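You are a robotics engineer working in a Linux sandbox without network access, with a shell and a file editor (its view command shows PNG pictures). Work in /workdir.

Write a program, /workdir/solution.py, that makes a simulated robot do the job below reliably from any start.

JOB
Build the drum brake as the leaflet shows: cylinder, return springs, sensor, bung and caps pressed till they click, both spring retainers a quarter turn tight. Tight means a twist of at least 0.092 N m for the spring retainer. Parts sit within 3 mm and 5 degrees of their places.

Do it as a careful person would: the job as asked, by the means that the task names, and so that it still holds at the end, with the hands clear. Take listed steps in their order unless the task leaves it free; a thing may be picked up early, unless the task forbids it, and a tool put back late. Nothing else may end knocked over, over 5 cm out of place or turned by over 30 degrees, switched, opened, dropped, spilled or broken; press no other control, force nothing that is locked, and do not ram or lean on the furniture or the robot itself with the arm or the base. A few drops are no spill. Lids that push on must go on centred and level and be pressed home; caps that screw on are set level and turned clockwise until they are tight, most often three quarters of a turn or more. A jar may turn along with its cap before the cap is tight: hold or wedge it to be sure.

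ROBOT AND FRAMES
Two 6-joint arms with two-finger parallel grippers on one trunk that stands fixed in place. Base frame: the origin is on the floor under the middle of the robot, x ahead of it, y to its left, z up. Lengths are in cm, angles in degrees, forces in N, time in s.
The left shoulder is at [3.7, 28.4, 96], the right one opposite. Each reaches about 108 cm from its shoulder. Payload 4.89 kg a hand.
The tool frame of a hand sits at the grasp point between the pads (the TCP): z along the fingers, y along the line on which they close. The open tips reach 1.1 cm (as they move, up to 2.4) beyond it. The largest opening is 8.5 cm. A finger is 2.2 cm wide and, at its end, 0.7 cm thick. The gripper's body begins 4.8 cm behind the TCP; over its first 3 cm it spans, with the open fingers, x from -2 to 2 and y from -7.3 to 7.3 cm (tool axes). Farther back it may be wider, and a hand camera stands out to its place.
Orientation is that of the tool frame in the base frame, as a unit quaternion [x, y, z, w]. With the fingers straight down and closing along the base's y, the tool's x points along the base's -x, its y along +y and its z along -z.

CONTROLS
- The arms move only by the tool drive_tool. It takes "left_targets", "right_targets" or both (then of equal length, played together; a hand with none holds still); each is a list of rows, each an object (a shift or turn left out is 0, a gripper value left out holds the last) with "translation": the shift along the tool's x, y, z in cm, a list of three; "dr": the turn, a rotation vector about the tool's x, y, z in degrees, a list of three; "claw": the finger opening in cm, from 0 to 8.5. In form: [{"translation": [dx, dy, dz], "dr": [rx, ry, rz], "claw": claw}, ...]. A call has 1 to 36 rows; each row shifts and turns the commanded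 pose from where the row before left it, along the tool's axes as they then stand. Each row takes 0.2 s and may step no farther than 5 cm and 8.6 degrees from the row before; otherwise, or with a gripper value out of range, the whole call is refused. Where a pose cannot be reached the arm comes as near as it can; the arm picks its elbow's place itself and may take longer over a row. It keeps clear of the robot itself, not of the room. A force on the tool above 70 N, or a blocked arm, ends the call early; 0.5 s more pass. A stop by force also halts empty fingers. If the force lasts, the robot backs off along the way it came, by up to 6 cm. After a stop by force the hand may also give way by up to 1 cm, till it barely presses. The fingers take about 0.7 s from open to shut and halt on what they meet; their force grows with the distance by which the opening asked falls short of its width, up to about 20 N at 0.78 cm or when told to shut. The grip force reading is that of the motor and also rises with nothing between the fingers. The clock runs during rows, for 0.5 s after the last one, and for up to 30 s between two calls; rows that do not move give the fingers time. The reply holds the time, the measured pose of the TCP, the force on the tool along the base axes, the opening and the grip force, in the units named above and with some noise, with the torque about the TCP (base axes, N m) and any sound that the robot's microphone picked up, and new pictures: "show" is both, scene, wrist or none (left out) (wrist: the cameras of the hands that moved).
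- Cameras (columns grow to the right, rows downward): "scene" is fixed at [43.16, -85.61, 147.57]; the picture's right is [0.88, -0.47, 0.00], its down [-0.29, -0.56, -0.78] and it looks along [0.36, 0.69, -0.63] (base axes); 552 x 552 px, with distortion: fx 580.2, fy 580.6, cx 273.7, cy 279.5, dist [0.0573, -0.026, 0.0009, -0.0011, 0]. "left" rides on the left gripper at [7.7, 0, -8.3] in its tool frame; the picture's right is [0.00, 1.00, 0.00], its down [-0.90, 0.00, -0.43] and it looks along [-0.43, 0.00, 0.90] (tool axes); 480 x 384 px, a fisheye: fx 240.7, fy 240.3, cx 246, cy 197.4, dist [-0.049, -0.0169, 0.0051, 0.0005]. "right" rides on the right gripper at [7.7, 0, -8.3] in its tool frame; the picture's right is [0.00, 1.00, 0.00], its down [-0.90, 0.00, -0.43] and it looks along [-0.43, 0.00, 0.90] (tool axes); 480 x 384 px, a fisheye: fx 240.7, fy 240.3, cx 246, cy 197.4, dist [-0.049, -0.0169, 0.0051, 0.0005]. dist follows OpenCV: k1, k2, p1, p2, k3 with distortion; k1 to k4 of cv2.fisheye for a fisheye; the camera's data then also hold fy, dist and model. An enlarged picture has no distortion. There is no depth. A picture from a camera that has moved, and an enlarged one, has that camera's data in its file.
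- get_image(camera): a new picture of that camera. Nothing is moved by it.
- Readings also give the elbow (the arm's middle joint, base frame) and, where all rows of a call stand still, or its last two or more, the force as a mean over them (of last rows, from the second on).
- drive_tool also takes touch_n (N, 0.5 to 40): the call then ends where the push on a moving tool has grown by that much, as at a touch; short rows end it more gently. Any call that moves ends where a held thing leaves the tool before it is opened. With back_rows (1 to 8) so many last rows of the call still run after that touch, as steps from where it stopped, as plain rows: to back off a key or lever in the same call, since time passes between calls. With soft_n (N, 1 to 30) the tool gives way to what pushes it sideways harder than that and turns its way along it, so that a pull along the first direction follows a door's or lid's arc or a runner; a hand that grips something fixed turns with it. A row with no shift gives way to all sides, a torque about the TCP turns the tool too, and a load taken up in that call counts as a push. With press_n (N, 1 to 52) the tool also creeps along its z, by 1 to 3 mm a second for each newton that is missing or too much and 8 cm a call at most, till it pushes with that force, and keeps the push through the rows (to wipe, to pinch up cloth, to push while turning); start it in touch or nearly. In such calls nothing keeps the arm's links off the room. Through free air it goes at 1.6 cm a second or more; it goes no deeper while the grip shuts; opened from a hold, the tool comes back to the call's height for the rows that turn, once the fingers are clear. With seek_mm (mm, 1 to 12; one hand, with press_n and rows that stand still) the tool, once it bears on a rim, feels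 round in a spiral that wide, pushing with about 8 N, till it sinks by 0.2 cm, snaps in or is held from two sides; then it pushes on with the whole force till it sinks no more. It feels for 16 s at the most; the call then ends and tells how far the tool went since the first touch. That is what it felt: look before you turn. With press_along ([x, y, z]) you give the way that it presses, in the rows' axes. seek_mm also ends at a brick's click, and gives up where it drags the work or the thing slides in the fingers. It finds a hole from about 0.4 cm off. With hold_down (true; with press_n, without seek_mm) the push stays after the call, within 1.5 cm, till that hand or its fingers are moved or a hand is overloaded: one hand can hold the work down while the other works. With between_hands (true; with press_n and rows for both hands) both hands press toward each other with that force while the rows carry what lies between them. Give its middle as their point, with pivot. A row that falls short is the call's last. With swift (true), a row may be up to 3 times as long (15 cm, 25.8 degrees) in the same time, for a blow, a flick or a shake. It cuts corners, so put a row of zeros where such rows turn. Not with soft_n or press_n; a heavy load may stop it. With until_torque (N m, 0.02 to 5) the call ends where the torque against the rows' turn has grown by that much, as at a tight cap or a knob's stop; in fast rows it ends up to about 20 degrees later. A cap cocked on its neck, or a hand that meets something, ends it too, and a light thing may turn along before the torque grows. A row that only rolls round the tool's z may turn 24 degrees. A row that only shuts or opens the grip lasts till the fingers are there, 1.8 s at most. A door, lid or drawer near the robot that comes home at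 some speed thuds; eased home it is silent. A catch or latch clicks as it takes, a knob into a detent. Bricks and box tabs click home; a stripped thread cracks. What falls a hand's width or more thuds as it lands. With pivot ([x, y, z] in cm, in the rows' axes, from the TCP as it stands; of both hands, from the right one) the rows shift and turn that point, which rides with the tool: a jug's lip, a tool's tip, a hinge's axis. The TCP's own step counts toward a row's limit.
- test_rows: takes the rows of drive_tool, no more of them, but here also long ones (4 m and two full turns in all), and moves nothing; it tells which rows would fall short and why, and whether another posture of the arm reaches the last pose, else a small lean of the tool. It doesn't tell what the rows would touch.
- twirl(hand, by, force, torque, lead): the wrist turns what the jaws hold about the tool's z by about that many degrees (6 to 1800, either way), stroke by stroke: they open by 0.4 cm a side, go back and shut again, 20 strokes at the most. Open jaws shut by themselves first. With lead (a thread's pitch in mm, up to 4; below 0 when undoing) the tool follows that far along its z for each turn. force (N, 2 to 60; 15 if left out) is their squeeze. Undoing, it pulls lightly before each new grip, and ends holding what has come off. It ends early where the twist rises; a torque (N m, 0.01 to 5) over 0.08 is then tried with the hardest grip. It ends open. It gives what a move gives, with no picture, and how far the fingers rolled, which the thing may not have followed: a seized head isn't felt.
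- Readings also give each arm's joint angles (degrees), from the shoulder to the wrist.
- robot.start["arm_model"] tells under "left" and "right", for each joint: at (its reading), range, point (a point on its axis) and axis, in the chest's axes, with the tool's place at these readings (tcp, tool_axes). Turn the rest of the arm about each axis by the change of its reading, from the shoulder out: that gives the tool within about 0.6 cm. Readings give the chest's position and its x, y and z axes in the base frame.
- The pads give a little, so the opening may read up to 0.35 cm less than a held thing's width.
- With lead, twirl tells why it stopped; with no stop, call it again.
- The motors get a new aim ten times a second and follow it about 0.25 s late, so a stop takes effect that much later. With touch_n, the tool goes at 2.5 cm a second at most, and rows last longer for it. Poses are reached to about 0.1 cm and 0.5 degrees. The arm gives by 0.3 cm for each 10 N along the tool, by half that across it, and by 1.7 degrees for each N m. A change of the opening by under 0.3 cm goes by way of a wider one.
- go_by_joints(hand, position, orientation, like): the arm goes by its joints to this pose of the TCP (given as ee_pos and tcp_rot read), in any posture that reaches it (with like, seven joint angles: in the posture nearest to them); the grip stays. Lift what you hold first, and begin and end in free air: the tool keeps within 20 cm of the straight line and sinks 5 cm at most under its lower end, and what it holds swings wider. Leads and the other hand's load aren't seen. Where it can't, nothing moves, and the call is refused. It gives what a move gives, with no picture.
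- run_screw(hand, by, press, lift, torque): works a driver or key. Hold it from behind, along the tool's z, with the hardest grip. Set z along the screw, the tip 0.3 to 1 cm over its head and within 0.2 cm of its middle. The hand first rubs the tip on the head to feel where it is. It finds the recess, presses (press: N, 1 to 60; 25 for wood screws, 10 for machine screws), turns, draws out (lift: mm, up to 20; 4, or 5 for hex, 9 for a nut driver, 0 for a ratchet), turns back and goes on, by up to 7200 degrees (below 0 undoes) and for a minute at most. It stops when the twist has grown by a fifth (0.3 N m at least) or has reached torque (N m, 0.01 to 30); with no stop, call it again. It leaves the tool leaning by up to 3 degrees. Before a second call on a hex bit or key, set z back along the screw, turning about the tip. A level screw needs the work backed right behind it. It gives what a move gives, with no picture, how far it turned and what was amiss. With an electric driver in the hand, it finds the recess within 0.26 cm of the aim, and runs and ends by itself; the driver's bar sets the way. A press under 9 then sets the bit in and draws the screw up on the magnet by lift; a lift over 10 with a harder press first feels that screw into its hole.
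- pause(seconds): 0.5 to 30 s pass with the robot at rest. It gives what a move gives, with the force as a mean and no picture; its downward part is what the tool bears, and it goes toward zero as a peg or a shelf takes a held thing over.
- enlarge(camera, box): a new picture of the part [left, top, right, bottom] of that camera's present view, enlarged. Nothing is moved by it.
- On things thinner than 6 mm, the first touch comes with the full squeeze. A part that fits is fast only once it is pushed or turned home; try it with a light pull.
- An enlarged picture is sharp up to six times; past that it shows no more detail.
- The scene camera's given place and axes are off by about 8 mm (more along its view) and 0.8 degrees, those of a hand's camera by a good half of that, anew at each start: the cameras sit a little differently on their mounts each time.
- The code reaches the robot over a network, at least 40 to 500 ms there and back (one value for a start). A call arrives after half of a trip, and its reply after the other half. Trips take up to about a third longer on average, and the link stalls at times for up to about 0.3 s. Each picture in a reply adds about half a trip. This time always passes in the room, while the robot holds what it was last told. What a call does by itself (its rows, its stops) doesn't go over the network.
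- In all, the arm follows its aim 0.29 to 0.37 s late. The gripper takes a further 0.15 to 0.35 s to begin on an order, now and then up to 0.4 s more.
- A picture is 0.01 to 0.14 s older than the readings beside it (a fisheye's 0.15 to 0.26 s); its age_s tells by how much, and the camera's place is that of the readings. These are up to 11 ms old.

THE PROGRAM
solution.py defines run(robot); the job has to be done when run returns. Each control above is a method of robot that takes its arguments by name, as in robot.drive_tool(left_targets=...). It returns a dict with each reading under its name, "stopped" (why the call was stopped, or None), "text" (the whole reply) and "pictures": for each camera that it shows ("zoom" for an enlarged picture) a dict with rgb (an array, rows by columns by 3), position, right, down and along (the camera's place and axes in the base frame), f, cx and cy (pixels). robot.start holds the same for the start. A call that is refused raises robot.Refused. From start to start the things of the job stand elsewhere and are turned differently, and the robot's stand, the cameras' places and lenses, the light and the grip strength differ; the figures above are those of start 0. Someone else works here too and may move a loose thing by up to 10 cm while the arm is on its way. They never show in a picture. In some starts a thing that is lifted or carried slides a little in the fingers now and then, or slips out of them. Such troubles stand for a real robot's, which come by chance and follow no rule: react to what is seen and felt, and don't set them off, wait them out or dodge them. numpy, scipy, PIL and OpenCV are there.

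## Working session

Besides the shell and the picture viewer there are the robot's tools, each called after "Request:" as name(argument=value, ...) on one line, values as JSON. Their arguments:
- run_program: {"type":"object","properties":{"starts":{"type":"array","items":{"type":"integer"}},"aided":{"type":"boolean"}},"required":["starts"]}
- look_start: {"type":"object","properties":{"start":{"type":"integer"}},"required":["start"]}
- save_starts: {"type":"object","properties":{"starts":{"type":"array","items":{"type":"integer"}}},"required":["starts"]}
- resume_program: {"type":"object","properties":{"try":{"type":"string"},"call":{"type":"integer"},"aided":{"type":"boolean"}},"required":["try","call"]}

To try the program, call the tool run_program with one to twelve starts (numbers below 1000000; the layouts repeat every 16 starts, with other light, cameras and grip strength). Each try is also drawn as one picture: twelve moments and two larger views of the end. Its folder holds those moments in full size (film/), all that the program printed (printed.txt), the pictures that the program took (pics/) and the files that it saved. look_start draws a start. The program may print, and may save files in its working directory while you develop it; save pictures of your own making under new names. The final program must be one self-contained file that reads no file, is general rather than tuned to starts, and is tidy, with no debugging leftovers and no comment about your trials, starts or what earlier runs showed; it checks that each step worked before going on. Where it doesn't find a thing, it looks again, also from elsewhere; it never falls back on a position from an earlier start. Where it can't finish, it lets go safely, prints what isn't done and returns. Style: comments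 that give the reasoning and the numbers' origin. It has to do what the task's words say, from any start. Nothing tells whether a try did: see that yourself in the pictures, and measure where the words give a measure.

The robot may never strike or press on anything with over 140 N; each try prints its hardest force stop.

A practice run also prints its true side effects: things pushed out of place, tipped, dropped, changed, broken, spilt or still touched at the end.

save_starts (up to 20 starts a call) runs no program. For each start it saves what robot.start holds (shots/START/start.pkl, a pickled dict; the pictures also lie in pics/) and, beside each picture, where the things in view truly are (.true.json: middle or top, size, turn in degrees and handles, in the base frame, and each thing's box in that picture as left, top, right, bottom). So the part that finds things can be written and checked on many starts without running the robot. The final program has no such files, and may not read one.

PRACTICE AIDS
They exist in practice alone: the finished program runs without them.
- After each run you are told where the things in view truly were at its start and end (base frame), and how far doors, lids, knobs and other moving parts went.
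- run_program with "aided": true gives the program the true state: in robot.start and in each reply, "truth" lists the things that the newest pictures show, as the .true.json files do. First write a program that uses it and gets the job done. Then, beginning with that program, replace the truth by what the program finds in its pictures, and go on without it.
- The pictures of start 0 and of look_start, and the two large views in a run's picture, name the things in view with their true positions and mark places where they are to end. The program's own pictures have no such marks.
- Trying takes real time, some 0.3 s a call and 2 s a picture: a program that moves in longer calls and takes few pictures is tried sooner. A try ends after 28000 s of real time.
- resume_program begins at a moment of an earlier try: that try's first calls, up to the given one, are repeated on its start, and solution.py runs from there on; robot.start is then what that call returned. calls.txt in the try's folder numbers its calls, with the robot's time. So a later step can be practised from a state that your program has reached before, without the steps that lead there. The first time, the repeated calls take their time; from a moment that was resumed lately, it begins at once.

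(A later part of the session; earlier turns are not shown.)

```bash
cd /workdir; cat src/k_work.py
```

```text
# ---------------------------------------------------------------------------- handling

ATTEMPTS = 8
TIGHT = 0.12  # N m: the 0.092 that are asked for, and twice the noise of a mean of three readings


def approach(tool):
    """The steepest way along which the pads can slide past the part's sides."""
    return unit(tool.R[2, 1] * tool.R[:, 1] - Z)


def in_hand(arm, views):
    """The best fit of the held part. The pads square it up and centre it, but it may slide and turn on them."""
    body, pose, (across, closing, ahead) = arm.part.body, arm.part.pose, arm.pose.R.T
    slid = [pose.shifted(x * across + z * ahead) for x, z in ((0, 0.5), (0, 1), (0, -0.5), (0.6, 0), (-0.6, 0), (1.2, 0), (-1.2, 0))]
    swung = [pose.turned(turn(closing, degrees), arm.pose(2 * Z)) for degrees in (6, -6, 15, -15, 30, -30, 55, -55)]
    fit, *others = (Fit(body, guess, views, belief=(guess, arm.pose.R, (0.6, 0.1, 0.6, 20, 20, 5)), most=300)
                    for guess in [pose, *slid, *swung])
    return max([fit] + [other for other in others if other.score > fit.score + 0.04], key=SCORE)


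def seen_from_wrist(arm, view):
    """Where the hand's own camera shows the held part's outline, in cm across its line of sight."""
    body, pose = arm.part.body, arm.part.pose
    sight = frame(arm.pose.R[:, 1], arm.part.middle - view.eye.p)
    fit = Fit(body, pose, [view], (0.25, 0.1), belief=(pose, sight, (0.5, 0.01, 0.01, 0.1, 2, 0.1)))
    return (fit.pose(thinned(body.skin, 50)) - arm.pose.p) @ sight[:, 0], fit.score


def tighten(arm, seat):
    """Turn a retainer to its stop. It draws itself down by 2.7 mm on the way; the last steps are small,
    because the pads ride over its flutes at about 0.17 N m."""
    arm.move(arm.pose.turned(turn(-Z, 72), seat.p), press_n=4, press_along=(-Z @ arm.pose.R).tolist(), rest=1)
    near, twists = arm.pose, []
    for degrees in range(2, 100, 2):
        arm.move(near.turned(turn(-Z, degrees), seat.p))
        twists.append(arm.torque[2] + np.cross((arm.pose.p - seat.p) / 100, arm.force)[2])
        if sum(twists[-3:]) / 3 > TIGHT - 0.015 * (degrees > 40):
            log('  twist', np.array(twists))  # DEBUG
            return
    log('  twist', np.array(twists))  # DEBUG
    raise Trouble('it did not get tight')


class Fitter:
    """Brings the parts to their seats, one at a time."""

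    def __init__(self, arms):
        self.arms, self.eyes = arms, Eyes(arms)
        self.bench = self.eyes.bench
        self.last = None  # the part in work, where it was last known to be
        self.tried = []   # the grasps that were tried on it

    def opening_at(self, tool, width, part):
        """How wide the jaws best open to get to this grasp and away from it; None if they cannot."""
        way = approach(tool)
        for slack, margin in ((2.0, 0.7), (1.3, 0.5), (0.9, 0.3), (3.5, 0.3), (5, 0.3), (SLACK, 0)):
            hand = hand_at(round(min(width + slack, WIDE_OPEN), 1))
            points = np.vstack([tool.shifted(-back * way)(hand.fingers) for back in (0, 0.4, 0.8, 1.5, 2.5)])
            if (self.bench.relief.gap(points, margin) > 0.04
                    and part.body.distance(part.pose.inv(points)).min() > 0.05 + margin / 3):
                return min(width + slack, WIDE_OPEN)
        return None

    def way_out(self, part, tool, width):
        """The shortest level shift that draws a part from under the plate without meeting anything."""
        bench = self.bench
        points = part.pose(thinned(part.body.skin, 500)) + 0.25 * Z
        low = points[points[:, 2] < bench.brake.p[2] - 0.6]
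        fingers = tool(thinned(hand_at(round(width, 1)).fingers, 100)) + 0.25 * Z
        options = []
        for way in bearing(np.arange(0, 360, 15)):
            cost = 0
            for length in np.arange(0, 28, 0.5):
                if (norm((low + length * way - bench.brake.p)[:, :2]) > PLATE_RADIUS + 0.7).all():
                    options.append((cost + length, length * way))
                    break
                moved = np.vstack([points, fingers]) + (length + 0.5) * way
                cost += sum(5 * (body.distance(at.inv(moved), 0.1).min() < 0.05) for body, at in 4 * bench.fixed + bench.things())
        return min(options, key=lambda option: option[0])[1]

    def pick(self, part, plan):
        """Take the part up; the arm that holds it."""
        bench, kind = self.bench, part.kind
        self.last = part
        bench.update(remove=part)
        arm, tool, width, gripped = first(
            (choice for choice in plan.pick_ups(part.pose)
             if all(np.greater(choice[1].gap(old), (0.6, 20)).any() for old in self.tried) and self.opening_at(*choice[1:3], part)),
            'no hand can get at it')
        self.tried.append(tool)
        way = approach(tool)
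        arm.travel(tool.shifted(-4 * way), bench.skyline, claw=self.opening_at(tool, width, part), rest=2)
        fit = Fit(part.body, part.pose, [arm.look(outline(part.body, part.pose, 0.6))], screens=bench.fixed + bench.things(),
                  belief=(part.pose, np.eye(3), (0.2, 0.2, 0.01, 0.3, 0.3, 3)))
        log('  pre', arm.name, tool.z, arm.opening, gripped.gap(part.pose)[1], fit.score, fit.seen, *kind.offset(fit.pose, part.pose))  # DEBUG
        if fit.seen > 0.2 and (fit.score < 0.35 or not kind.alike(fit.pose, part.pose, 0.25, 5)):
            raise Trouble('it is not where it was seen')
        for goal in (tool.shifted(-1.2 * way), tool):
            if arm.move(goal, pace=0.5, touch_n=5)['stopped'] and arm.pose.gap(tool)[0] > 0.25:
                raise Trouble('the fingers met something on their way down')
        part.pose = gripped
        arm.take(part, width)
        if kind.alike(part.pose, plan.seat, kind.depth + 0.3, 15):  # it did not go home and has to come out again
            lifted = out = arm.pose.shifted((kind.depth + 0.3) * plan.seat.z)
        else:
            lifted = arm.pose.shifted(0.25 * Z)
            out = lifted.shifted(self.way_out(part, tool, width))
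        if arm.move(lifted, out, out.shifted(-2.5 * way), pace=0.5, touch_n=12)['stopped']:
            raise Trouble('it did not come free')
        return arm

    def inspect(self, arm):
        """Measure how the part lies in the fingers: the hand's own camera looks between them from one side,
        the other hand's from the other. Gives what the own camera saw, to tell later whether the part has slid."""
        skyline, other, part = self.bench.skyline, arm.other, arm.part
        other.park(skyline)
        station = Pose(self.bench.brake((-5 * arm.side, -7, 13)),
                       turn(Z, -arm.side * min(5 * part.body.radius, 40)) @ frame(arm.side * X, -Z))
        arm.travel(station.shifted(max(2 - arm.headroom(station, skyline), 0) * Z), skyline)
        post = other.aimed(part.middle, max(18, 2.9 * part.body.radius), sight_line(90 * arm.side, 32), 90 - 90 * arm.side, 0)
        post = post.shifted(max(1.5 - other.headroom(post, skyline), 0) * Z)
        while other.room(post) < 4:
            post = post.advanced(-1)
        other.travel(post, skyline, claw=WIDE_OPEN, rest=2)
        views = [one.look(outline(part.body, part.pose, 1.0)) for one in (arm, other)]
        fit = in_hand(arm, views)
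        log('  insp', fit.score, fit.weakest, fit.seen, (arm.pose.inv @ fit.pose)(part.body.centre) - arm.hold(part.body.centre), rotvec(arm.pose.R.T @ fit.pose.R @ arm.hold.R.T), 'w', arm.opening)  # DEBUG
        if fit.score > 0.35:
            part.pose, arm.hold = fit.pose, arm.pose.inv @ fit.pose
        seen = seen_from_wrist(arm, views[0])
        other.park(skyline)
        if fit.score <= 0.35:
            raise Trouble('it could not be made out in the fingers')
        return seen

    def hand_over(self, giver, meeting, grasp, width):
        taker, part, skyline = giver.other, giver.part, self.bench.skyline
        giver.travel(meeting, skyline)
        tool = part.pose @ grasp
        taker.travel(tool.advanced(-12), skyline, claw=min(width + 1.6, WIDE_OPEN))
        try:
            for goal in (tool.advanced(-2.5), tool):
                if taker.move(goal, pace=0.5, touch_n=6)['stopped']:
                    raise Trouble('the hands met while passing it over')
            taker.take(part, width)
            giver, taker = taker, giver
        finally:  # the hand that is left without the part draws back
            taker.let_go(max(width, float(taker.opening)) + 1.6 * bool(taker.part))
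            taker.move(taker.pose.advanced(-12), pace=2)
        return giver

    def set_down(self, arm, tool):
        part = arm.part
        arm.travel(tool.shifted(2 * Z), self.bench.skyline)
        arm.move(tool.shifted(-0.05 * Z), pace=0.2, touch_n=3)
        self.release(arm)
        return self.eyes.find(part.kind, part)

    def release(self, arm):
        arm.let_go(self.opening_at(arm.pose, arm.width, arm.part) or max(arm.width, float(arm.opening)) + SLACK)
        arm.move(arm.pose.shifted(-4 * approach(arm.pose)), pace=0.8)

    def insert(self, arm, goal, seat, seen):
        """Whether the part went into its seat; if not, it is drawn back and still held."""
        part, way = arm.part, -seat.z
        kind = part.kind
        start = goal.shifted(-(kind.depth + 0.35) * way)
        arm.travel(start.shifted(3 * Z), self.bench.skyline, rest=1)
        now = seen_from_wrist(arm, arm.look(outline(part.body, part.pose, 1.0)))
        log('  slid', abs(now[0] - seen[0]).max(), seen[1], now[1])  # DEBUG
        if abs(now[0] - seen[0]).max() > 0.08 + 0.01 * part.body.radius or now[1] < 0.6 * seen[1]:
            return False

        def short():
            return (goal.p - arm.pose.p) @ way

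        def note(what):  # DEBUG
            log('  ', what, (arm.pose.p - goal.p) @ seat.R, arm.force @ seat.R, 'CLICK' * arm.clicked)  # DEBUG

        def home():  # a catch or a thread begins up to 3 mm above the seat
            return arm.clicked or short() < (0.45 if kind is RETAINER else 0.25)

        def push(force):
            for _ in range(4):
                before = short()
                arm.press(way, force, rows=5)
                note(f'p{force}')  # DEBUG
                if home() or before - short() < 0.3:
                    return

        arm.clicked = False
        if not arm.move(start, pace=0.5, touch_n=5)['stopped']:
            arm.settle(start, free=way)
            arm.move(goal, pace=0.2, touch_n=4)
            note('down')  # DEBUG
            push(6)
            if kind.clicks and not arm.clicked:
                push(12)  # from about 15 N on, parts slide in the fingers
            if not home():
                arm.press(way, 10, seek_mm=3)
                note('seek')  # DEBUG
            if home():
                if kind is RETAINER:
                    tighten(arm, seat)
                return True
        note('back')  # DEBUG
        arm.move(start, start.shifted(3 * Z), pace=0.5)
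        return False

    def press_home(self, plan):
        """Press on a part that has not clicked, harder than the grip on its sides allows."""
        arm, tool = first(plan.pushes(), 'there is no room to press on it')
        arm.travel(tool.shifted(2 * Z), self.bench.skyline, claw=0)
        arm.clicked = False
        arm.move(tool, pace=0.2, touch_n=4)
        for force in (14, 22, 30, 40):
            if not arm.clicked:
                arm.press(-Z, force, rows=5)
                log('   top', force, arm.pose.p - tool.p, arm.clicked)  # DEBUG
        arm.move(tool.shifted(3 * Z))
        if not arm.clicked:
            raise Trouble('it did not click')

    def check(self, kind, seat):
        """Look at the seat from two sides. The pawl tips by some 5 degrees until its cap holds it down."""
        views = self.eyes.views_of(Part(kind, seat, 0), 1.0)
        part = self.bench.judged(kind, seat, views, reaches=(0.5, 0.25, 0.12, 0.08))
        log('  check', part.score, (part.middle - seat(kind.body.centre)) @ seat.R, rotvec(seat.R.T @ kind.like(part.pose, seat).R))  # DEBUG
        if part.score < 0.3 or not kind.alike(part.pose, seat, 0.28, 8):
            raise Trouble('it does not sit right')
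        part.seated = True
        self.bench.update(add=part)

    def attempt(self, plan):
        kind, seat = plan.kind, plan.seat
        known = [] if self.last else self.bench.loose(kind)
        arm = self.pick(min(known, key=lambda part: norm(part.middle - seat.p), default=None)
                        or self.eyes.find(kind, self.last), plan)
        for _ in range(6):
            seen = self.inspect(arm)
            step, where = plan.next_step(arm, arm.width)
            log('  step', step)  # DEBUG
            if step == 'hand over':
                arm = self.hand_over(arm, *where)
            elif step == 'set down':
                arm = self.pick(self.set_down(arm, where), plan)
            elif self.insert(arm, where, seat, seen):
                self.release(arm)
                if kind.clicks and not arm.clicked:
                    self.press_home(plan)
                return self.check(kind, seat)
        raise Trouble('it would not go in')

    def free_hands(self):
        """After a trouble: what rests on something is let go there, what hangs in the air is laid on the bench."""
        bench = self.bench
        for arm in sorted(self.arms, key=lambda one: not one.part):
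            part = arm.part
            if part and arm.opening < 0.15:
                arm.let_go(0)
            elif part:
                if bench.relief.gap(part.pose(part.body.skin), 0) > 0.8:
                    tools = Pose(bench.brake(lattice(range(-56, 57, 2), range(-12, 13, 2), [BENCH + 2.6])), DOWN)
                    crowd = sum(bench.relief.height(tools.p, margin) > bench.level + 0.1 for margin in (2, 4, 7))
                    tool = tools[(crowd + arm.strain(tools, bench.skyline) + norm(tools.p - arm.pose.p) / 100).argmin()]
                    arm.travel(tool.shifted((3 + 2 * part.body.radius) * Z), bench.skyline)
                    arm.move(tool, pace=0.4, touch_n=4)
                self.release(arm)
                continue
            if arm.headroom(arm.pose, bench.skyline) < 0:
                arm.move(arm.pose.shifted(-3 * approach(arm.pose)), pace=0.8)

    def fit(self, kind, seat):
        plan = Plan(kind, seat, self.arms, self.bench)
        self.last, self.tried = None, []
        for _ in range(ATTEMPTS):
            try:
                return self.attempt(plan)
            except Trouble as trouble:
                print(f'{kind.name}: {trouble}')
            try:
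                self.free_hands()
            except Trouble:  # it may slip out on the way
                self.free_hands()
        raise Trouble(f'the {kind.name} could not be fitted')


def run(robot):
    arms = [Arm(robot, 'left'), Arm(robot, 'right')]
    arms[0].other, arms[1].other = arms[1], arms[0]
    to_do = [(kind, seat) for kind in KINDS for seat in kind.seats]
    try:
        fitter = Fitter(arms)
        fitter.eyes.take_stock()
        while to_do:
            kind, seat = to_do[0]
            fitter.fit(kind, fitter.bench.brake @ seat)
            to_do.pop(0)
        print('The brake is built.')
    except (Trouble, robot.Refused) as trouble:
        print(f'Stopped: {trouble}. Not fitted: {", ".join(kind.name for kind, _ in to_do)}.')
    for arm in arms:
        if not arm.part:
            arm.park(Relief.level(WORK_HEIGHT + 15))
```

```bash
cd /workdir; cat src/i_plans.py
```

```text
# ---------------------------------------------------------------------------- choosing grasps

SLACK = 0.5   # the least by which the jaws open wider than the part
CHANGE = 5.0  # the cost of setting a part down or handing it over; a hand that leans by 35 degrees costs 1


def leaning(tools):
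    """The cost of a leaning hand; it may not lean so far that one finger has to get under the part."""
    tilt = angle(tools.z, -Z)
    return np.where((tilt < 62) & (abs(tools.R[..., 2, 1]) < 0.6), (tilt / 35) ** 2, np.inf)


def effort(tools, widths, relief, margin):
    """What it costs to have the opened hand at each of these poses; infinite where it does not fit."""
    lean = leaning(tools)
    cost = np.full(len(lean), np.inf)
    for width in np.unique(widths):
        hand = hand_at(round(width + SLACK, 1))
        fit = np.flatnonzero((widths == width) & np.isfinite(lean))
        for points, around, under in ((hand.corners, margin, margin / 2), (hand.rest, 0.8 + margin, 0.4 + margin),
                                      (hand.fingers, margin, margin / 2)):
            fit = fit[relief.gaps(tools[fit], points, around) > under]
        cramped = relief.gaps(tools[fit], thinned(hand.fingers, 150), 0.5) < 0.1
        cost[fit] = lean[fit] + 0.7 * cramped
    return cost


def grasps_on(kind, grip):
    """Tool poses that put the pads on a grip's line, and their costs: a long bite near the balance holds best."""
    length, along, tip = norm(grip.b - grip.a), unit(grip.b - grip.a), tip_reach(grip.width)
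    if length > 2.5:
        choices = np.linspace(0, 1, int(length / 0.8) | 1), [0], (0.25, 0.38, 0.6, 1.0)
    else:
        choices = [0.5], np.linspace(-1.12, 1.12, 9) if len(kind.grips) < 9 else [0], (-0.2, 0.05, 0.25, 0.4, 0.6, 0.95)
    share, aside, depth, pitch = lattice(*choices, np.radians(np.arange(0, 360, 15))).T[..., None]
    R = frame(grip.closing, np.cos(pitch) * along + np.sin(pitch) * np.cross(grip.closing, along))
    middle = grip.a + share * length * along
    tools = Pose(middle - aside * R[..., 0] - (tip - depth) * R[..., 2], R)
    line = tools.inv(stations(grip.a, grip.b, 0.05))
    inside = np.minimum(PAD_HALF - abs(line[..., 0]), tip - line[..., 2])
    cover, bite = 0.05 * (inside > 0.05).sum(1), inside.max(1)
    good = np.flatnonzero((cover > min(0.4 * length, 1.3)) & (bite > 0.22) & ((length <= 2.5) | (abs(tools.z @ along) < 0.75)))
    skin = kind.body.skin
    wider = skin[abs((skin - grip.a) @ grip.closing) > grip.width / 2 + 0.05]
    points = tools[good].inv(np.vstack([thinned(skin, 40), thinned(wider, 500)]))
    hands = [hand_at(round(grip.width + more, 1)).whole for more in (0.3, SLACK + 0.3)]
    good = good[np.all([hand.distance(points, 0.1).min(1) > 0.06 for hand in hands], 0)]
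    lever = norm(np.cross(middle[good] - kind.balance, grip.closing)) + abs(aside[good, 0])
    return tools[good], grip.cost + 0.8 / np.minimum(cover[good], 2) + 0.4 / np.minimum(bite[good], 0.8) + 0.35 * lever


def all_ways(kind, pose, tools):
    """These grasps on a part at this pose, for every turn of it that looks the same."""
    return stacked([pose @ same @ tools for same in kind.turns])


def tip_height(tools, opening):
    x, y, z = abs(tools.R[..., 2, :]).T
    return tools.p[..., 2] - PAD_HALF * x - (opening / 2 + 0.7) * y - tip_reach(opening) * z


class Grasps:
    """Ways to hold a kind of part: tool poses in its frame, with their widths and costs.

    taking and leaving are the costs, by rest, turn and grasp, of taking the part from the bare
    bench and of leaving it there. It may be let go a few mm up, where a finger is in the way.
    """

    def __init__(self, kind, tools, widths, costs):
        self.tools, self.widths, self.costs = stacked(tools), np.hstack(widths), np.hstack(costs)
        self.taking, self.leaving = np.zeros((2, len(kind.rests), len(kind.turns), len(self.costs)), np.float32)
        for (i, rest), (j, same) in itertools.product(enumerate(kind.rests), enumerate(kind.turns)):
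            poses = kind.lying(rest) @ same @ self.tools
            fall = np.maximum(0.1 - tip_height(poses, self.widths + SLACK), 0)
            self.taking[i, j] = np.where(fall == 0, leaning(poses), np.inf)
            self.leaving[i, j] = np.where(fall < 0.8, leaning(poses) + 3 * fall, np.inf)


@functools.lru_cache(maxsize=1)
def all_grasps(kind):
    flips = [Pose()] if kind.round else [Pose(), Pose(R=turn(Z, 180))]
    return Grasps(kind, *zip(*[(tools @ flip, np.full(len(costs), grip.width), costs)
                               for grip in kind.grips for tools, costs in [grasps_on(kind, grip)] for flip in flips]))


def side_by_side(givers, takers):
    """Which pairs of grasps on one part are likely to leave each other room, at the fingertips and at the palms."""
    tips, palms = (cdist(givers.advanced(length).p, takers.advanced(length).p) for length in (2.4, -6))
    return (abs(givers.z @ takers.z.T + 0.3) < 0.5) & (tips > 3.2) & (palms > 12.6)


class Plan:
    """What it costs to bring a part from any grasp to its seat, with changes of grasp on the way if need be."""

    def __init__(self, kind, seat, arms, bench):
        self.kind, self.seat, self.arms, self.bench = kind, seat, arms, bench
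        self.grasps = grasps = all_grasps(kind)
        seating, taking, leaving = self.seating(grasps)[1].min(1), grasps.taking.min(1), grasps.leaving.min(1)
        self.value = grasps.costs + seating  # by arm and grasp
        for _ in range(3):
            self.onward = CHANGE + (taking + self.value.min(0)).min(1)  # by rest
            by_bench = (leaving + self.onward[:, None]).min(0)
            by_hand = [self.handing(value) for value in self.value[::-1]]
            self.value = grasps.costs + np.minimum(np.minimum(seating, by_bench), by_hand)

    def handing(self, value):
        """For each grasp, the cost of going on by the other hand, whose grasps have this value."""
        tools = self.grasps.tools
        takers = cheapest(value)[0]
        takers = takers[np.unique(np.c_[3 * tools.z, tools.advanced(2).p / 1.5][takers].round(), axis=0, return_index=True)[1]]
        cost = np.full(len(value), np.inf)
        for some in np.array_split(takers, 1 + len(takers) // 30):
            cost = np.minimum(cost, np.where(side_by_side(tools, tools[some]), value[some], np.inf).min(1, initial=np.inf))
        return CHANGE + cost

    def efforts(self, tools, widths, margin=0.2):
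        """By arm and pose."""
        cost = effort(tools, np.resize(widths, len(tools.p)), self.bench.relief, margin)
        fit = np.isfinite(cost)
        costs = np.tile(cost, (2, 1))
        for arm, own in zip(self.arms, costs):
            own[fit] += arm.strain(tools[fit], self.bench.relief)
        return costs

    def seating(self, grasps, margin=0.2):
        """The tool's poses at the seat, and their costs by arm, turn and grasp."""
        goals = all_ways(self.kind, self.seat, grasps.tools)
        costs = 1.5 * self.efforts(goals, grasps.widths, margin).reshape(2, len(self.kind.turns), -1)
        if self.kind is RETAINER:  # the last joint does the twisting
            costs[..., (angle(grasps.tools.z, -Z) > 8) | (norm(grasps.tools.p[:, :2]) > 0.5)] = np.inf
        return goals, costs

    def pick_ups(self, pose):
        """(arm, tool pose, width, the part's pose once gripped) for a part that lies so, the best first.

        A long part that lies crosswise at the end of the reach is taken askew; the jaws turn it as they shut.
        """
        square, widths = all_ways(self.kind, pose, self.grasps.tools), self.grasps.widths
        for askew in (0, 20, -20, 40, -40, 55, -55):
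            tools = Pose(square.advanced(2).p, turn(Z, askew) @ square.R).advanced(-2)
            costs = self.efforts(tools, widths) + np.tile(self.value, len(self.kind.turns))
            for arm, i in itertools.islice(zip(*cheapest(costs)), 400):
                gripped = tools[i] @ square[i].inv @ pose
                if not askew or self.bench.relief.gap(gripped(self.kind.body.skin), 0.2) > -0.2:
                    yield self.arms[arm], tools[i], widths[i % len(widths)], gripped

    def pushes(self):
        """(arm, tool pose) with the shut fingertips on top of the seated part, the best first."""
        azimuth, elevation, spin = lattice(range(0, 360, 30), (89, 75, 62), range(0, 360, 30)).T
        axes = frame(bearing(spin), sight_line(azimuth, elevation))
        tools = Pose(self.seat(self.kind.body.high * Z) - tip_reach(0) * axes[..., 2], axes)
        return ((self.arms[arm], tools[i]) for arm, i in zip(*cheapest(self.efforts(tools, 0))))

    def next_step(self, arm, width):
        """What is best done with the part as this arm holds it now: the tool's pose at the seat, a rest, or None to hand it over."""
        held, own = Grasps(self.kind, [arm.hold.inv], [width], [0]), self.arms.index(arm)
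        goals, seating = self.seating(held, margin=0)
        seating = seating[own, :, 0] + np.isinf(self.seating(held)[1][own, :, 0])
        leaving = held.leaving[..., 0] + self.onward[:, None]
        handing = CHANGE + np.where(side_by_side(held.tools, self.grasps.tools)[0], self.value[1 - own], np.inf)
        best = min(seating.min(), leaving.min(), handing.min())
        if np.isinf(best):
            raise Trouble('it lies badly in the fingers')
        if best == seating.min():
            return 'seat', goals[seating.argmin()]
        if best == handing.min():
            return 'hand over', first(self.meetings(arm, handing), 'the other hand cannot take it')
        rest, same = np.unravel_index(leaving.argmin(), leaving.shape)
        return 'set down', first(self.spots(arm, width, rest, self.kind.turns[same]), 'there is no room to set it down')

    def spots(self, arm, width, rest, same):
        """Tool poses that leave the part at a free place on the bench, from where it can be taken in a better way."""
        bench, grasps, lying = self.bench, self.grasps, self.kind.lying(self.kind.rests[rest])
        tool = lying @ same @ arm.hold.inv
        tool = tool.shifted(max(0.1 - tip_height(tool, width + SLACK), 0) * Z)
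        costs = self.value[:, None] + grasps.taking[rest]
        taker, again, grasp = np.unravel_index(costs.argmin(), costs.shape)
        x, y, z, yaw = lattice(np.arange(-56, 57, 2), np.arange(BENCH_FRONT + 5, 14, 2), [BENCH], np.arange(0, 360, 30)).T
        places = Pose(bench.brake(np.c_[x, y, z]), frame(bearing(yaw), Z))
        footprint = lying(thinned(self.kind.body.skin, 60))
        free = np.flatnonzero(bench.relief.gaps(places, footprint, 1.5) > -0.1)
        places, y = places[free], y[free]
        edge = (places(footprint)[..., 0] - bench.brake.p[0] - BENCH_FRONT).min(1)
        costs = (self.efforts(places @ tool, width)[self.arms.index(arm)]
                 + self.efforts(places @ (lying @ self.kind.turns[again] @ grasps.tools[grasp]), grasps.widths[grasp])[taker]
                 + norm(places.p - bench.brake.p) / 30 + (bench.relief.gaps(places, footprint, 3.5) < -0.1)
                 + np.where(edge > 2, 8 / np.maximum(edge, 2), np.inf))
        return (places[i] @ tool for i in cheapest(costs)[0])

    def meetings(self, giver, costs):
        """(giver's pose, taker's grasp, width) for a hand-over, with both hands leaning alike toward each other."""
        taker, held, skyline = giver.other, giver.hold.inv, self.bench.skyline
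        for i in cheapest(costs)[0][:300]:
            grasp, width = self.grasps.tools[i], self.grasps.widths[i]
            hand, relative = hand_at(round(width + 1.6, 1)), giver.hold @ grasp
            points = np.vstack([relative.advanced(-back)(np.vstack([hand.fingers, hand.rest])) for back in (0, 2)])
            if giver.hand.whole.distance(points).min() < 0.3:
                continue
            x, y, z, yaw, lean = lattice(range(-20, 21, 10), (-10, -4), (12, 16, 20), range(-40, 41, 20), (-20, 0, 20)).T
            across = bearing(yaw + 90 * giver.side)
            axes = frame(across, np.tan(np.radians(lean))[:, None] * np.cross(across, Z) - Z)
            givers = Pose(self.bench.brake(np.c_[x, y, z]), axes @ frame(grasp.z - held.z, grasp.z + held.z).T @ held.R)
            takers = givers @ relative
            ease = giver.strain(givers, skyline) + taker.strain(takers, skyline) + z / 8 + abs(lean) / 20 + abs(x) / 100
            for j in cheapest(ease)[0][:100]:
                if min(giver.headroom(givers[j], skyline), taker.headroom(takers[j], skyline)) > 1.5:
                    yield givers[j], grasp, width
```

```bash
cd /workdir; cat src/a_base.py src/e_arm.py
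```

```text
"""Builds the drum brake of the leaflet with two arms and their hand cameras.

Lengths are in cm, angles in degrees, forces in N. Shapes and seats were measured in enlarged
pictures of the parts; where anything lies is found anew at every start, by fitting these
shapes to the edges in the pictures.
"""
import contextlib
import functools
import itertools
import operator

import cv2
import numpy as np
from scipy import ndimage
from scipy.optimize import least_squares, linprog
from scipy.spatial.distance import cdist
from scipy.spatial.transform import Rotation

X, Y, Z = np.eye(3)


class Trouble(Exception):
    """A step did not work out; the message says what was seen or felt."""


def first(choices, otherwise):
    for choice in choices:
        return choice
    raise Trouble(otherwise)


# ---------------------------------------------------------------------------- geometry

def norm(v):
    return np.linalg.norm(v, axis=-1)


def dot(a, b):
    return (a * b).sum(-1)


def unit(v):
    v = np.asarray(v, float)
    return v / np.maximum(norm(v), 1e-12)[..., None]


def turn(axis, degrees):
    return cv2.Rodrigues(unit(axis) * np.radians(degrees))[0]


def rotvec(R):
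    return Rotation.from_matrix(R).as_rotvec(degrees=True)


def from_rotvec(v):
    return turn(v, norm(v))


def angle(a, b):
    return np.degrees(np.arccos(np.clip(dot(unit(a), unit(b)), -1, 1)))


def heading(v):
    return np.degrees(np.arctan2(v[..., 1], v[..., 0]))


def bearing(degrees):
    """Level unit vectors with these headings."""
    a = np.radians(degrees)
    return np.stack([np.cos(a), np.sin(a), np.zeros_like(a)], -1)


def swing(a, b):
    """The least rotation that takes direction a to direction b."""
    axis = np.cross(a, b)
    if norm(axis) < 1e-9:
        axis = np.cross(a, X if abs(unit(a)[0]) < 0.9 else Y)
    return turn(axis, angle(a, b))


def frame(y, z):
    """Right-handed axes with this z, and y as near to the given one as can be."""
    x = unit(np.cross(y, z))
    return np.stack(np.broadcast_arrays(x, np.cross(unit(z), x), unit(z)), -1)


def cheapest(costs):
    """The indices of the finite costs, one array for each axis, the lowest cost first."""
    return np.unravel_index(np.argsort(costs, None, kind='stable')[:np.isfinite(costs).sum()], np.shape(costs))


class Pose:
    """A rigid motion, or a stack of them: call it on points, chain it with @."""

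    def __init__(self, p=(0, 0, 0), R=np.eye(3)):
        self.p, self.R = np.array(p, float), np.array(R, float)

    def __call__(self, points):
        points = np.asarray(points)
        return points @ self.R.swapaxes(-1, -2) + (self.p[..., None, :] if points.ndim > 1 else self.p)

    def __matmul__(self, other):
        return Pose(self(other.p), self.R @ other.R)

    def __getitem__(self, index):
        return Pose(self.p[index], self.R[index])

    def batches(self):
        """A long stack, a few poses at a time, to spare the memory."""
        return (self[i:i + 100] for i in range(0, len(self.p), 100))

    @property
    def z(self):
        return self.R[..., 2]

    @property
    def inv(self):
        back = self.R.swapaxes(-1, -2)
        return Pose(-dot(back, self.p[..., None, :]), back)

    def shifted(self, by):
        return Pose(self.p + by, self.R)

    def advanced(self, length):
        return self.shifted(length * self.z)

    def turned(self, R, about):
        return Pose(R @ (self.p - about) + about, R @ self.R)

    def toward(self, other, share):
        return Pose(self.p + share * (other.p - self.p),
                    self.R @ from_rotvec(share * rotvec(self.R.T @ other.R)))

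    def gap(self, other):
        """Distance and angle to another pose."""
        return norm(other.p - self.p), norm(rotvec(self.R.T @ other.R))


def stacked(poses):
    """One flat stack out of poses, or of stacks of them."""
    return Pose(np.vstack([pose.p for pose in poses]), np.vstack([pose.R.reshape(-1, 3, 3) for pose in poses]))


# ---------------------------------------------------------------------------- the arms

class Relief:
    """The height of everything on the bench over a millimetre grid."""

    LOW, SHAPE = np.array([30, -90]), (1100, 1800)

    def __init__(self, heights):
        self.maps = {0: heights}  # by the margin that is kept round things; in hundredths of a cm

    @classmethod
    def level(cls, height):
        return cls(np.full(cls.SHAPE, round(100 * height), np.int16))

    def cells(self, points):
        return tuple(np.clip((points[..., i] - self.LOW[i]) * 10, 0, self.SHAPE[i] - 1).astype(int) for i in (0, 1))

    def plus(self, things):
        heights = self.maps[0].copy()
        for body, pose in things:
            points = pose(body.shell)
            np.maximum.at(heights, self.cells(points), (100 * points[:, 2]).astype(np.int16))
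        return Relief(heights)

    def height(self, points, margin=0.1):
        cells = round(10 * margin)
        if cells not in self.maps:
            square = int(0.42 * cells)  # squares and crosses add up to an octagon
            grown = cv2.dilate(self.maps[0], np.ones((2 * square + 1,) * 2, np.uint8))
            cross = cv2.getStructuringElement(cv2.MORPH_CROSS, (3, 3))
            self.maps[cells] = cv2.dilate(grown, cross, iterations=cells - square)
        return self.maps[cells][self.cells(points)] / 100

    def gap(self, points, margin):
        """How far the points could sink before one comes down within the margin of something."""
        return (points[..., 2] - self.height(points, margin)).min(-1)

    def gaps(self, poses, points, margin):
        """The same for each of a long stack of poses."""
        return np.concatenate([[]] + [self.gap(some(points), margin) for some in poses.batches()])


DOWN = turn(Y, 180)
WIDE_OPEN = 8.5
REACH = 80.6  # upper arm and forearm make 81.7; a stretched arm is unsteady
ROLL = 168    # the last joint turns 175 degrees either way
TILT = 75     # a hand that leans more sideways brings two wrist joints into line


class Arm:
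    """One arm with its gripper and camera. Link lengths are those of robot.start['arm_model']."""

    def __init__(self, robot, name):
        self.robot, self.name = robot, name
        self.side = 1 if name == 'left' else -1
        self.base = np.array([6, 42 * self.side, 96])
        self.home = Pose([58, 42 * self.side, 104], DOWN)
        self.other = self.cast = None
        self.clicked = False
        self.part = self.hold = self.width = None  # what the hand holds, its pose in the tool's frame, its width there
        self.read(robot.start)
        self.lens = robot.start['pictures'][name]
        self.mount = self.pose.inv @ Pose(self.lens['position'], frame(self.lens['down'], self.lens['along']))

    def read(self, reply):
        position, rotation, self.force, self.torque, self.opening = (
            np.array(reply[f'{self.name}_{key}'])
            for key in ('ee_pos', 'tcp_rot', 'wrist_force', 'torque', 'gripper_width'))
        self.pose = Pose(position, Rotation.from_quat(rotation).as_matrix())

    @property
    def hand(self):
        return hand_at(round(float(self.opening), 1))

    def wrist(self, p, z):
        """Where the wrist is, the way of the link that leads to it, and the end of the forearm."""
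        wrist = p - 24.2 * z
        out = wrist - self.base
        across = bearing(heading(out) + self.side * np.degrees(np.arcsin(13.4 / np.maximum(norm(out[..., :2]), 14))) + 90)
        link = unit(np.cross(z, across))
        return wrist, link, wrist - 10 * link + 13.4 * self.side * across

    def posture(self, tool):
        """How far the arm stretches and the last joint rolls to bring the tool there."""
        _, link, end = self.wrist(tool.p, tool.z)
        return norm(end - self.base), np.degrees(np.arctan2(dot(tool.R[..., 1], link), -dot(tool.R[..., 0], link)))

    def reaches(self, tool):
        stretch, roll = self.posture(tool)
        return (stretch < REACH) & (stretch > 28) & (abs(roll) < ROLL) & (angle(tool.z, -Z) < TILT)

    def rolled(self, p, z, roll):
        """The tool's pose with the last joint at this angle."""
        link = self.wrist(p, z)[1]
        roll = np.radians(roll)[..., None]
        return Pose(p, frame(np.sin(roll) * link - np.cos(roll) * np.cross(z, link), z))

    def joints(self, tool):
        """The middles of the three wrist joints; their housings stay within 7 cm of them."""
        wrist, link, end = self.wrist(tool.p, tool.z)
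        return np.stack([wrist, wrist - 10 * link, end], -2)

    def strain(self, tool, relief):
        """A cost for working near the arm's limits; infinite beyond them, or with the wrist too close to something."""
        stretch, roll = self.posture(tool)
        possible = self.reaches(tool) & self.reaches(tool.shifted(4 * Z)) & (relief.gap(self.joints(tool), 7) > 8)
        return np.where(possible, 0.2 * np.maximum(stretch - 78, 0) + 0.5 * (roll / ROLL) ** 4, np.inf)

    def room(self, tool, other_tool=None):
        """The distance left to the other arm, both taken as chains of balls."""
        middles = [(0, 0, 0), (0, 0, -7), (8, 0, -10), (0, 0, -16)]
        radii = np.array([4, 7.5, 3.5, 5.5, 7, 7, 7])
        mine, its = (np.concatenate([pose(middles), arm.joints(pose)], -2)
                     for arm, pose in ((self, tool), (self.other, other_tool or self.other.pose)))
        return (norm(mine[..., None, :] - its) - radii[:, None] - radii).min((-1, -2))

    def headroom(self, tool, relief):
        """How far the hand and its load could sink, with a wide berth round everything."""
        points = [self.hand.corners, hand_at(WIDE_OPEN).corners, self.hand.rest]
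        if self.part:
            points.append(self.hold(thinned(self.part.body.skin, 300)))
        return np.minimum(relief.gap(tool(np.vstack(points)), 2), relief.gap(self.joints(tool), 7) - 7)

    def drive(self, poses, claw=None, rest=0, **options):
        """Go through these poses, a row each, and stand still for some more."""
        steps = [a.inv @ b for a, b in zip([self.pose, *poses], poses)]
        rows = [{'translation': s.p.tolist(), 'dr': rotvec(s.R).tolist()} for s in steps] + [{} for _ in range(rest)]
        if claw is not None:
            rows[0]['claw'] = float(claw)
        for calls_left in range(-(-len(rows) // 36), 0, -1):
            count = len(rows) // calls_left
            reply = self.robot.drive_tool(**{f'{self.name}_targets': rows[:count]}, **options)
            rows = rows[count:]
            self.clicked |= 'snap' in reply.get('heard', '')
            self.read(reply)
            self.other.read(reply)
            for arm in (self, self.other):
                if arm.part:
                    arm.part.pose = arm.pose @ arm.hold
                    if arm.opening < 0.15:
                        raise Trouble('it slipped out of the fingers')
            if reply['stopped']:
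                break
        return reply

    def move(self, *goals, pace=4.8, **options):
        """Go straight from goal to goal, by at most pace cm a row."""
        poses = []
        for a, b in zip([self.pose, *goals], goals):
            length, degrees = a.gap(b)
            count = int(max(length / pace, degrees / 8.4)) + 1
            poses += [a.toward(b, (i + 1) / count) for i in range(count)]
        return self.drive(poses, **options)

    def press(self, way, force, rows=3, **options):
        return self.drive([], rest=rows, press_n=force, press_along=(way @ self.pose.R).tolist(), **options)

    def take(self, part, width):
        """Shut the jaws on a part; the pads give, so the opening may read 0.35 cm less than its width."""
        self.drive([], claw=0, rest=2)
        self.part, self.hold, self.width = part, self.pose.inv @ part.pose, width
        if not max(width - 0.45, 0.15) < self.opening < width + 0.4:
            raise Trouble(f'the jaws shut to {self.opening:.1f} cm instead of {width:.1f}')

    def let_go(self, opening):
        self.part = None
        self.drive([], claw=min(opening, WIDE_OPEN), rest=2)

    def settle(self, goal, within=0.06, free=np.zeros(3)):
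        """Correct until the tool is there, except along the free way. The joints move in steps of about 1 mm."""
        for attempt in range(8):
            off = goal.p - self.pose.p
            if norm(off - free * (off @ free)) < within + 0.005 * attempt and self.pose.gap(goal)[1] < 0.5:
                return
            self.move(goal)

    def route(self, goal, relief):
        """Poses that lead to the goal, no higher than needed and without passing the last joint's stop."""
        first, last = self.posture(self.pose)[1], self.posture(goal)[1]
        swivel = np.hypot(last - first, angle(self.pose.z, goal.z)) + 0.7 * norm(goal.p - self.pose.p)
        share = np.linspace(0, 1, int(max(norm(goal.p - self.pose.p) / 3.5, swivel / 7.8)) + 2)[:, None]
        path = self.rolled(self.pose.p + share * (goal.p - self.pose.p),
                           unit(self.pose.z + share * (goal.z - self.pose.z)), first + share[:, 0] * (last - first))
        needed = ndimage.maximum_filter1d(path.p[:, 2] - self.headroom(path, relief) + 1.5, 3)
        heights = np.maximum(path.p[:, 2], needed)
        path.p[:, 2] = np.minimum(np.maximum.accumulate(heights), np.maximum.accumulate(heights[::-1])[::-1])
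        for _ in range(2):  # up there the arm reaches less far
            beyond = np.maximum(self.posture(path)[0] - REACH, 0)
            path.p -= beyond[:, None] * unit((path.p - self.base) * (1, 1, 0))
        return path

    def travel(self, goal, relief, **options):
        path = self.route(goal, relief)
        if self.room(path).min() < min(4, self.room(self.pose) - 0.5, self.room(goal) - 0.5) or self.room(goal) < 1:
            if self.other.part:
                raise Trouble('the arms are in each other\'s way')
            self.other.park(relief)
        reply = self.move(*path, goal, **options)
        if reply['stopped'] or self.pose.gap(goal)[0] > 1.5:
            raise Trouble(f'the {self.name} arm did not arrive: {reply["stopped"] or "it fell short"}')

    def park(self, relief):
        if self.pose.gap(self.home)[0] > 2:
            self.move(*self.route(self.home, relief), self.home)

    def look(self, points):
        """An enlarged picture that just takes in these points; 80 px is the least box that adds detail."""
        eye = self.pose @ self.mount
        pixels = View(self.lens, eye).project(points)
        size = np.array(self.lens['rgb'].shape[1::-1])
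        half = np.clip(np.ptp(pixels, axis=0).max(), 80, 330) / 2
        middle = np.clip((pixels.min(0) + pixels.max(0)) / 2, half, size - half)
        reply = self.robot.enlarge(camera=self.name, box=np.r_[middle - half, middle + half].tolist())
        view = View(reply['pictures']['zoom'], eye)
        view.tool, view.cast = self.pose, self.cast
        view.screens = [(arm.hand.body, arm.pose) for arm in (self, self.other)]
        return view

    def aimed(self, target, distance, sight, spin, off):
        """Tool poses whose camera sees the target along this line, so many degrees toward the fingers."""
        inward = frame(bearing(spin), sight) @ turn(Y, off)
        return Pose(target - distance * sight - inward @ self.mount.p, inward)


def sight_line(azimuth, elevation):
    dip = np.radians(elevation)[..., None]
    return np.cos(dip) * bearing(azimuth) - np.sin(dip) * Z


def ball(middle, radius):
    return middle + radius * unit(lattice(*[(-1, 0, 1)] * 3))
```

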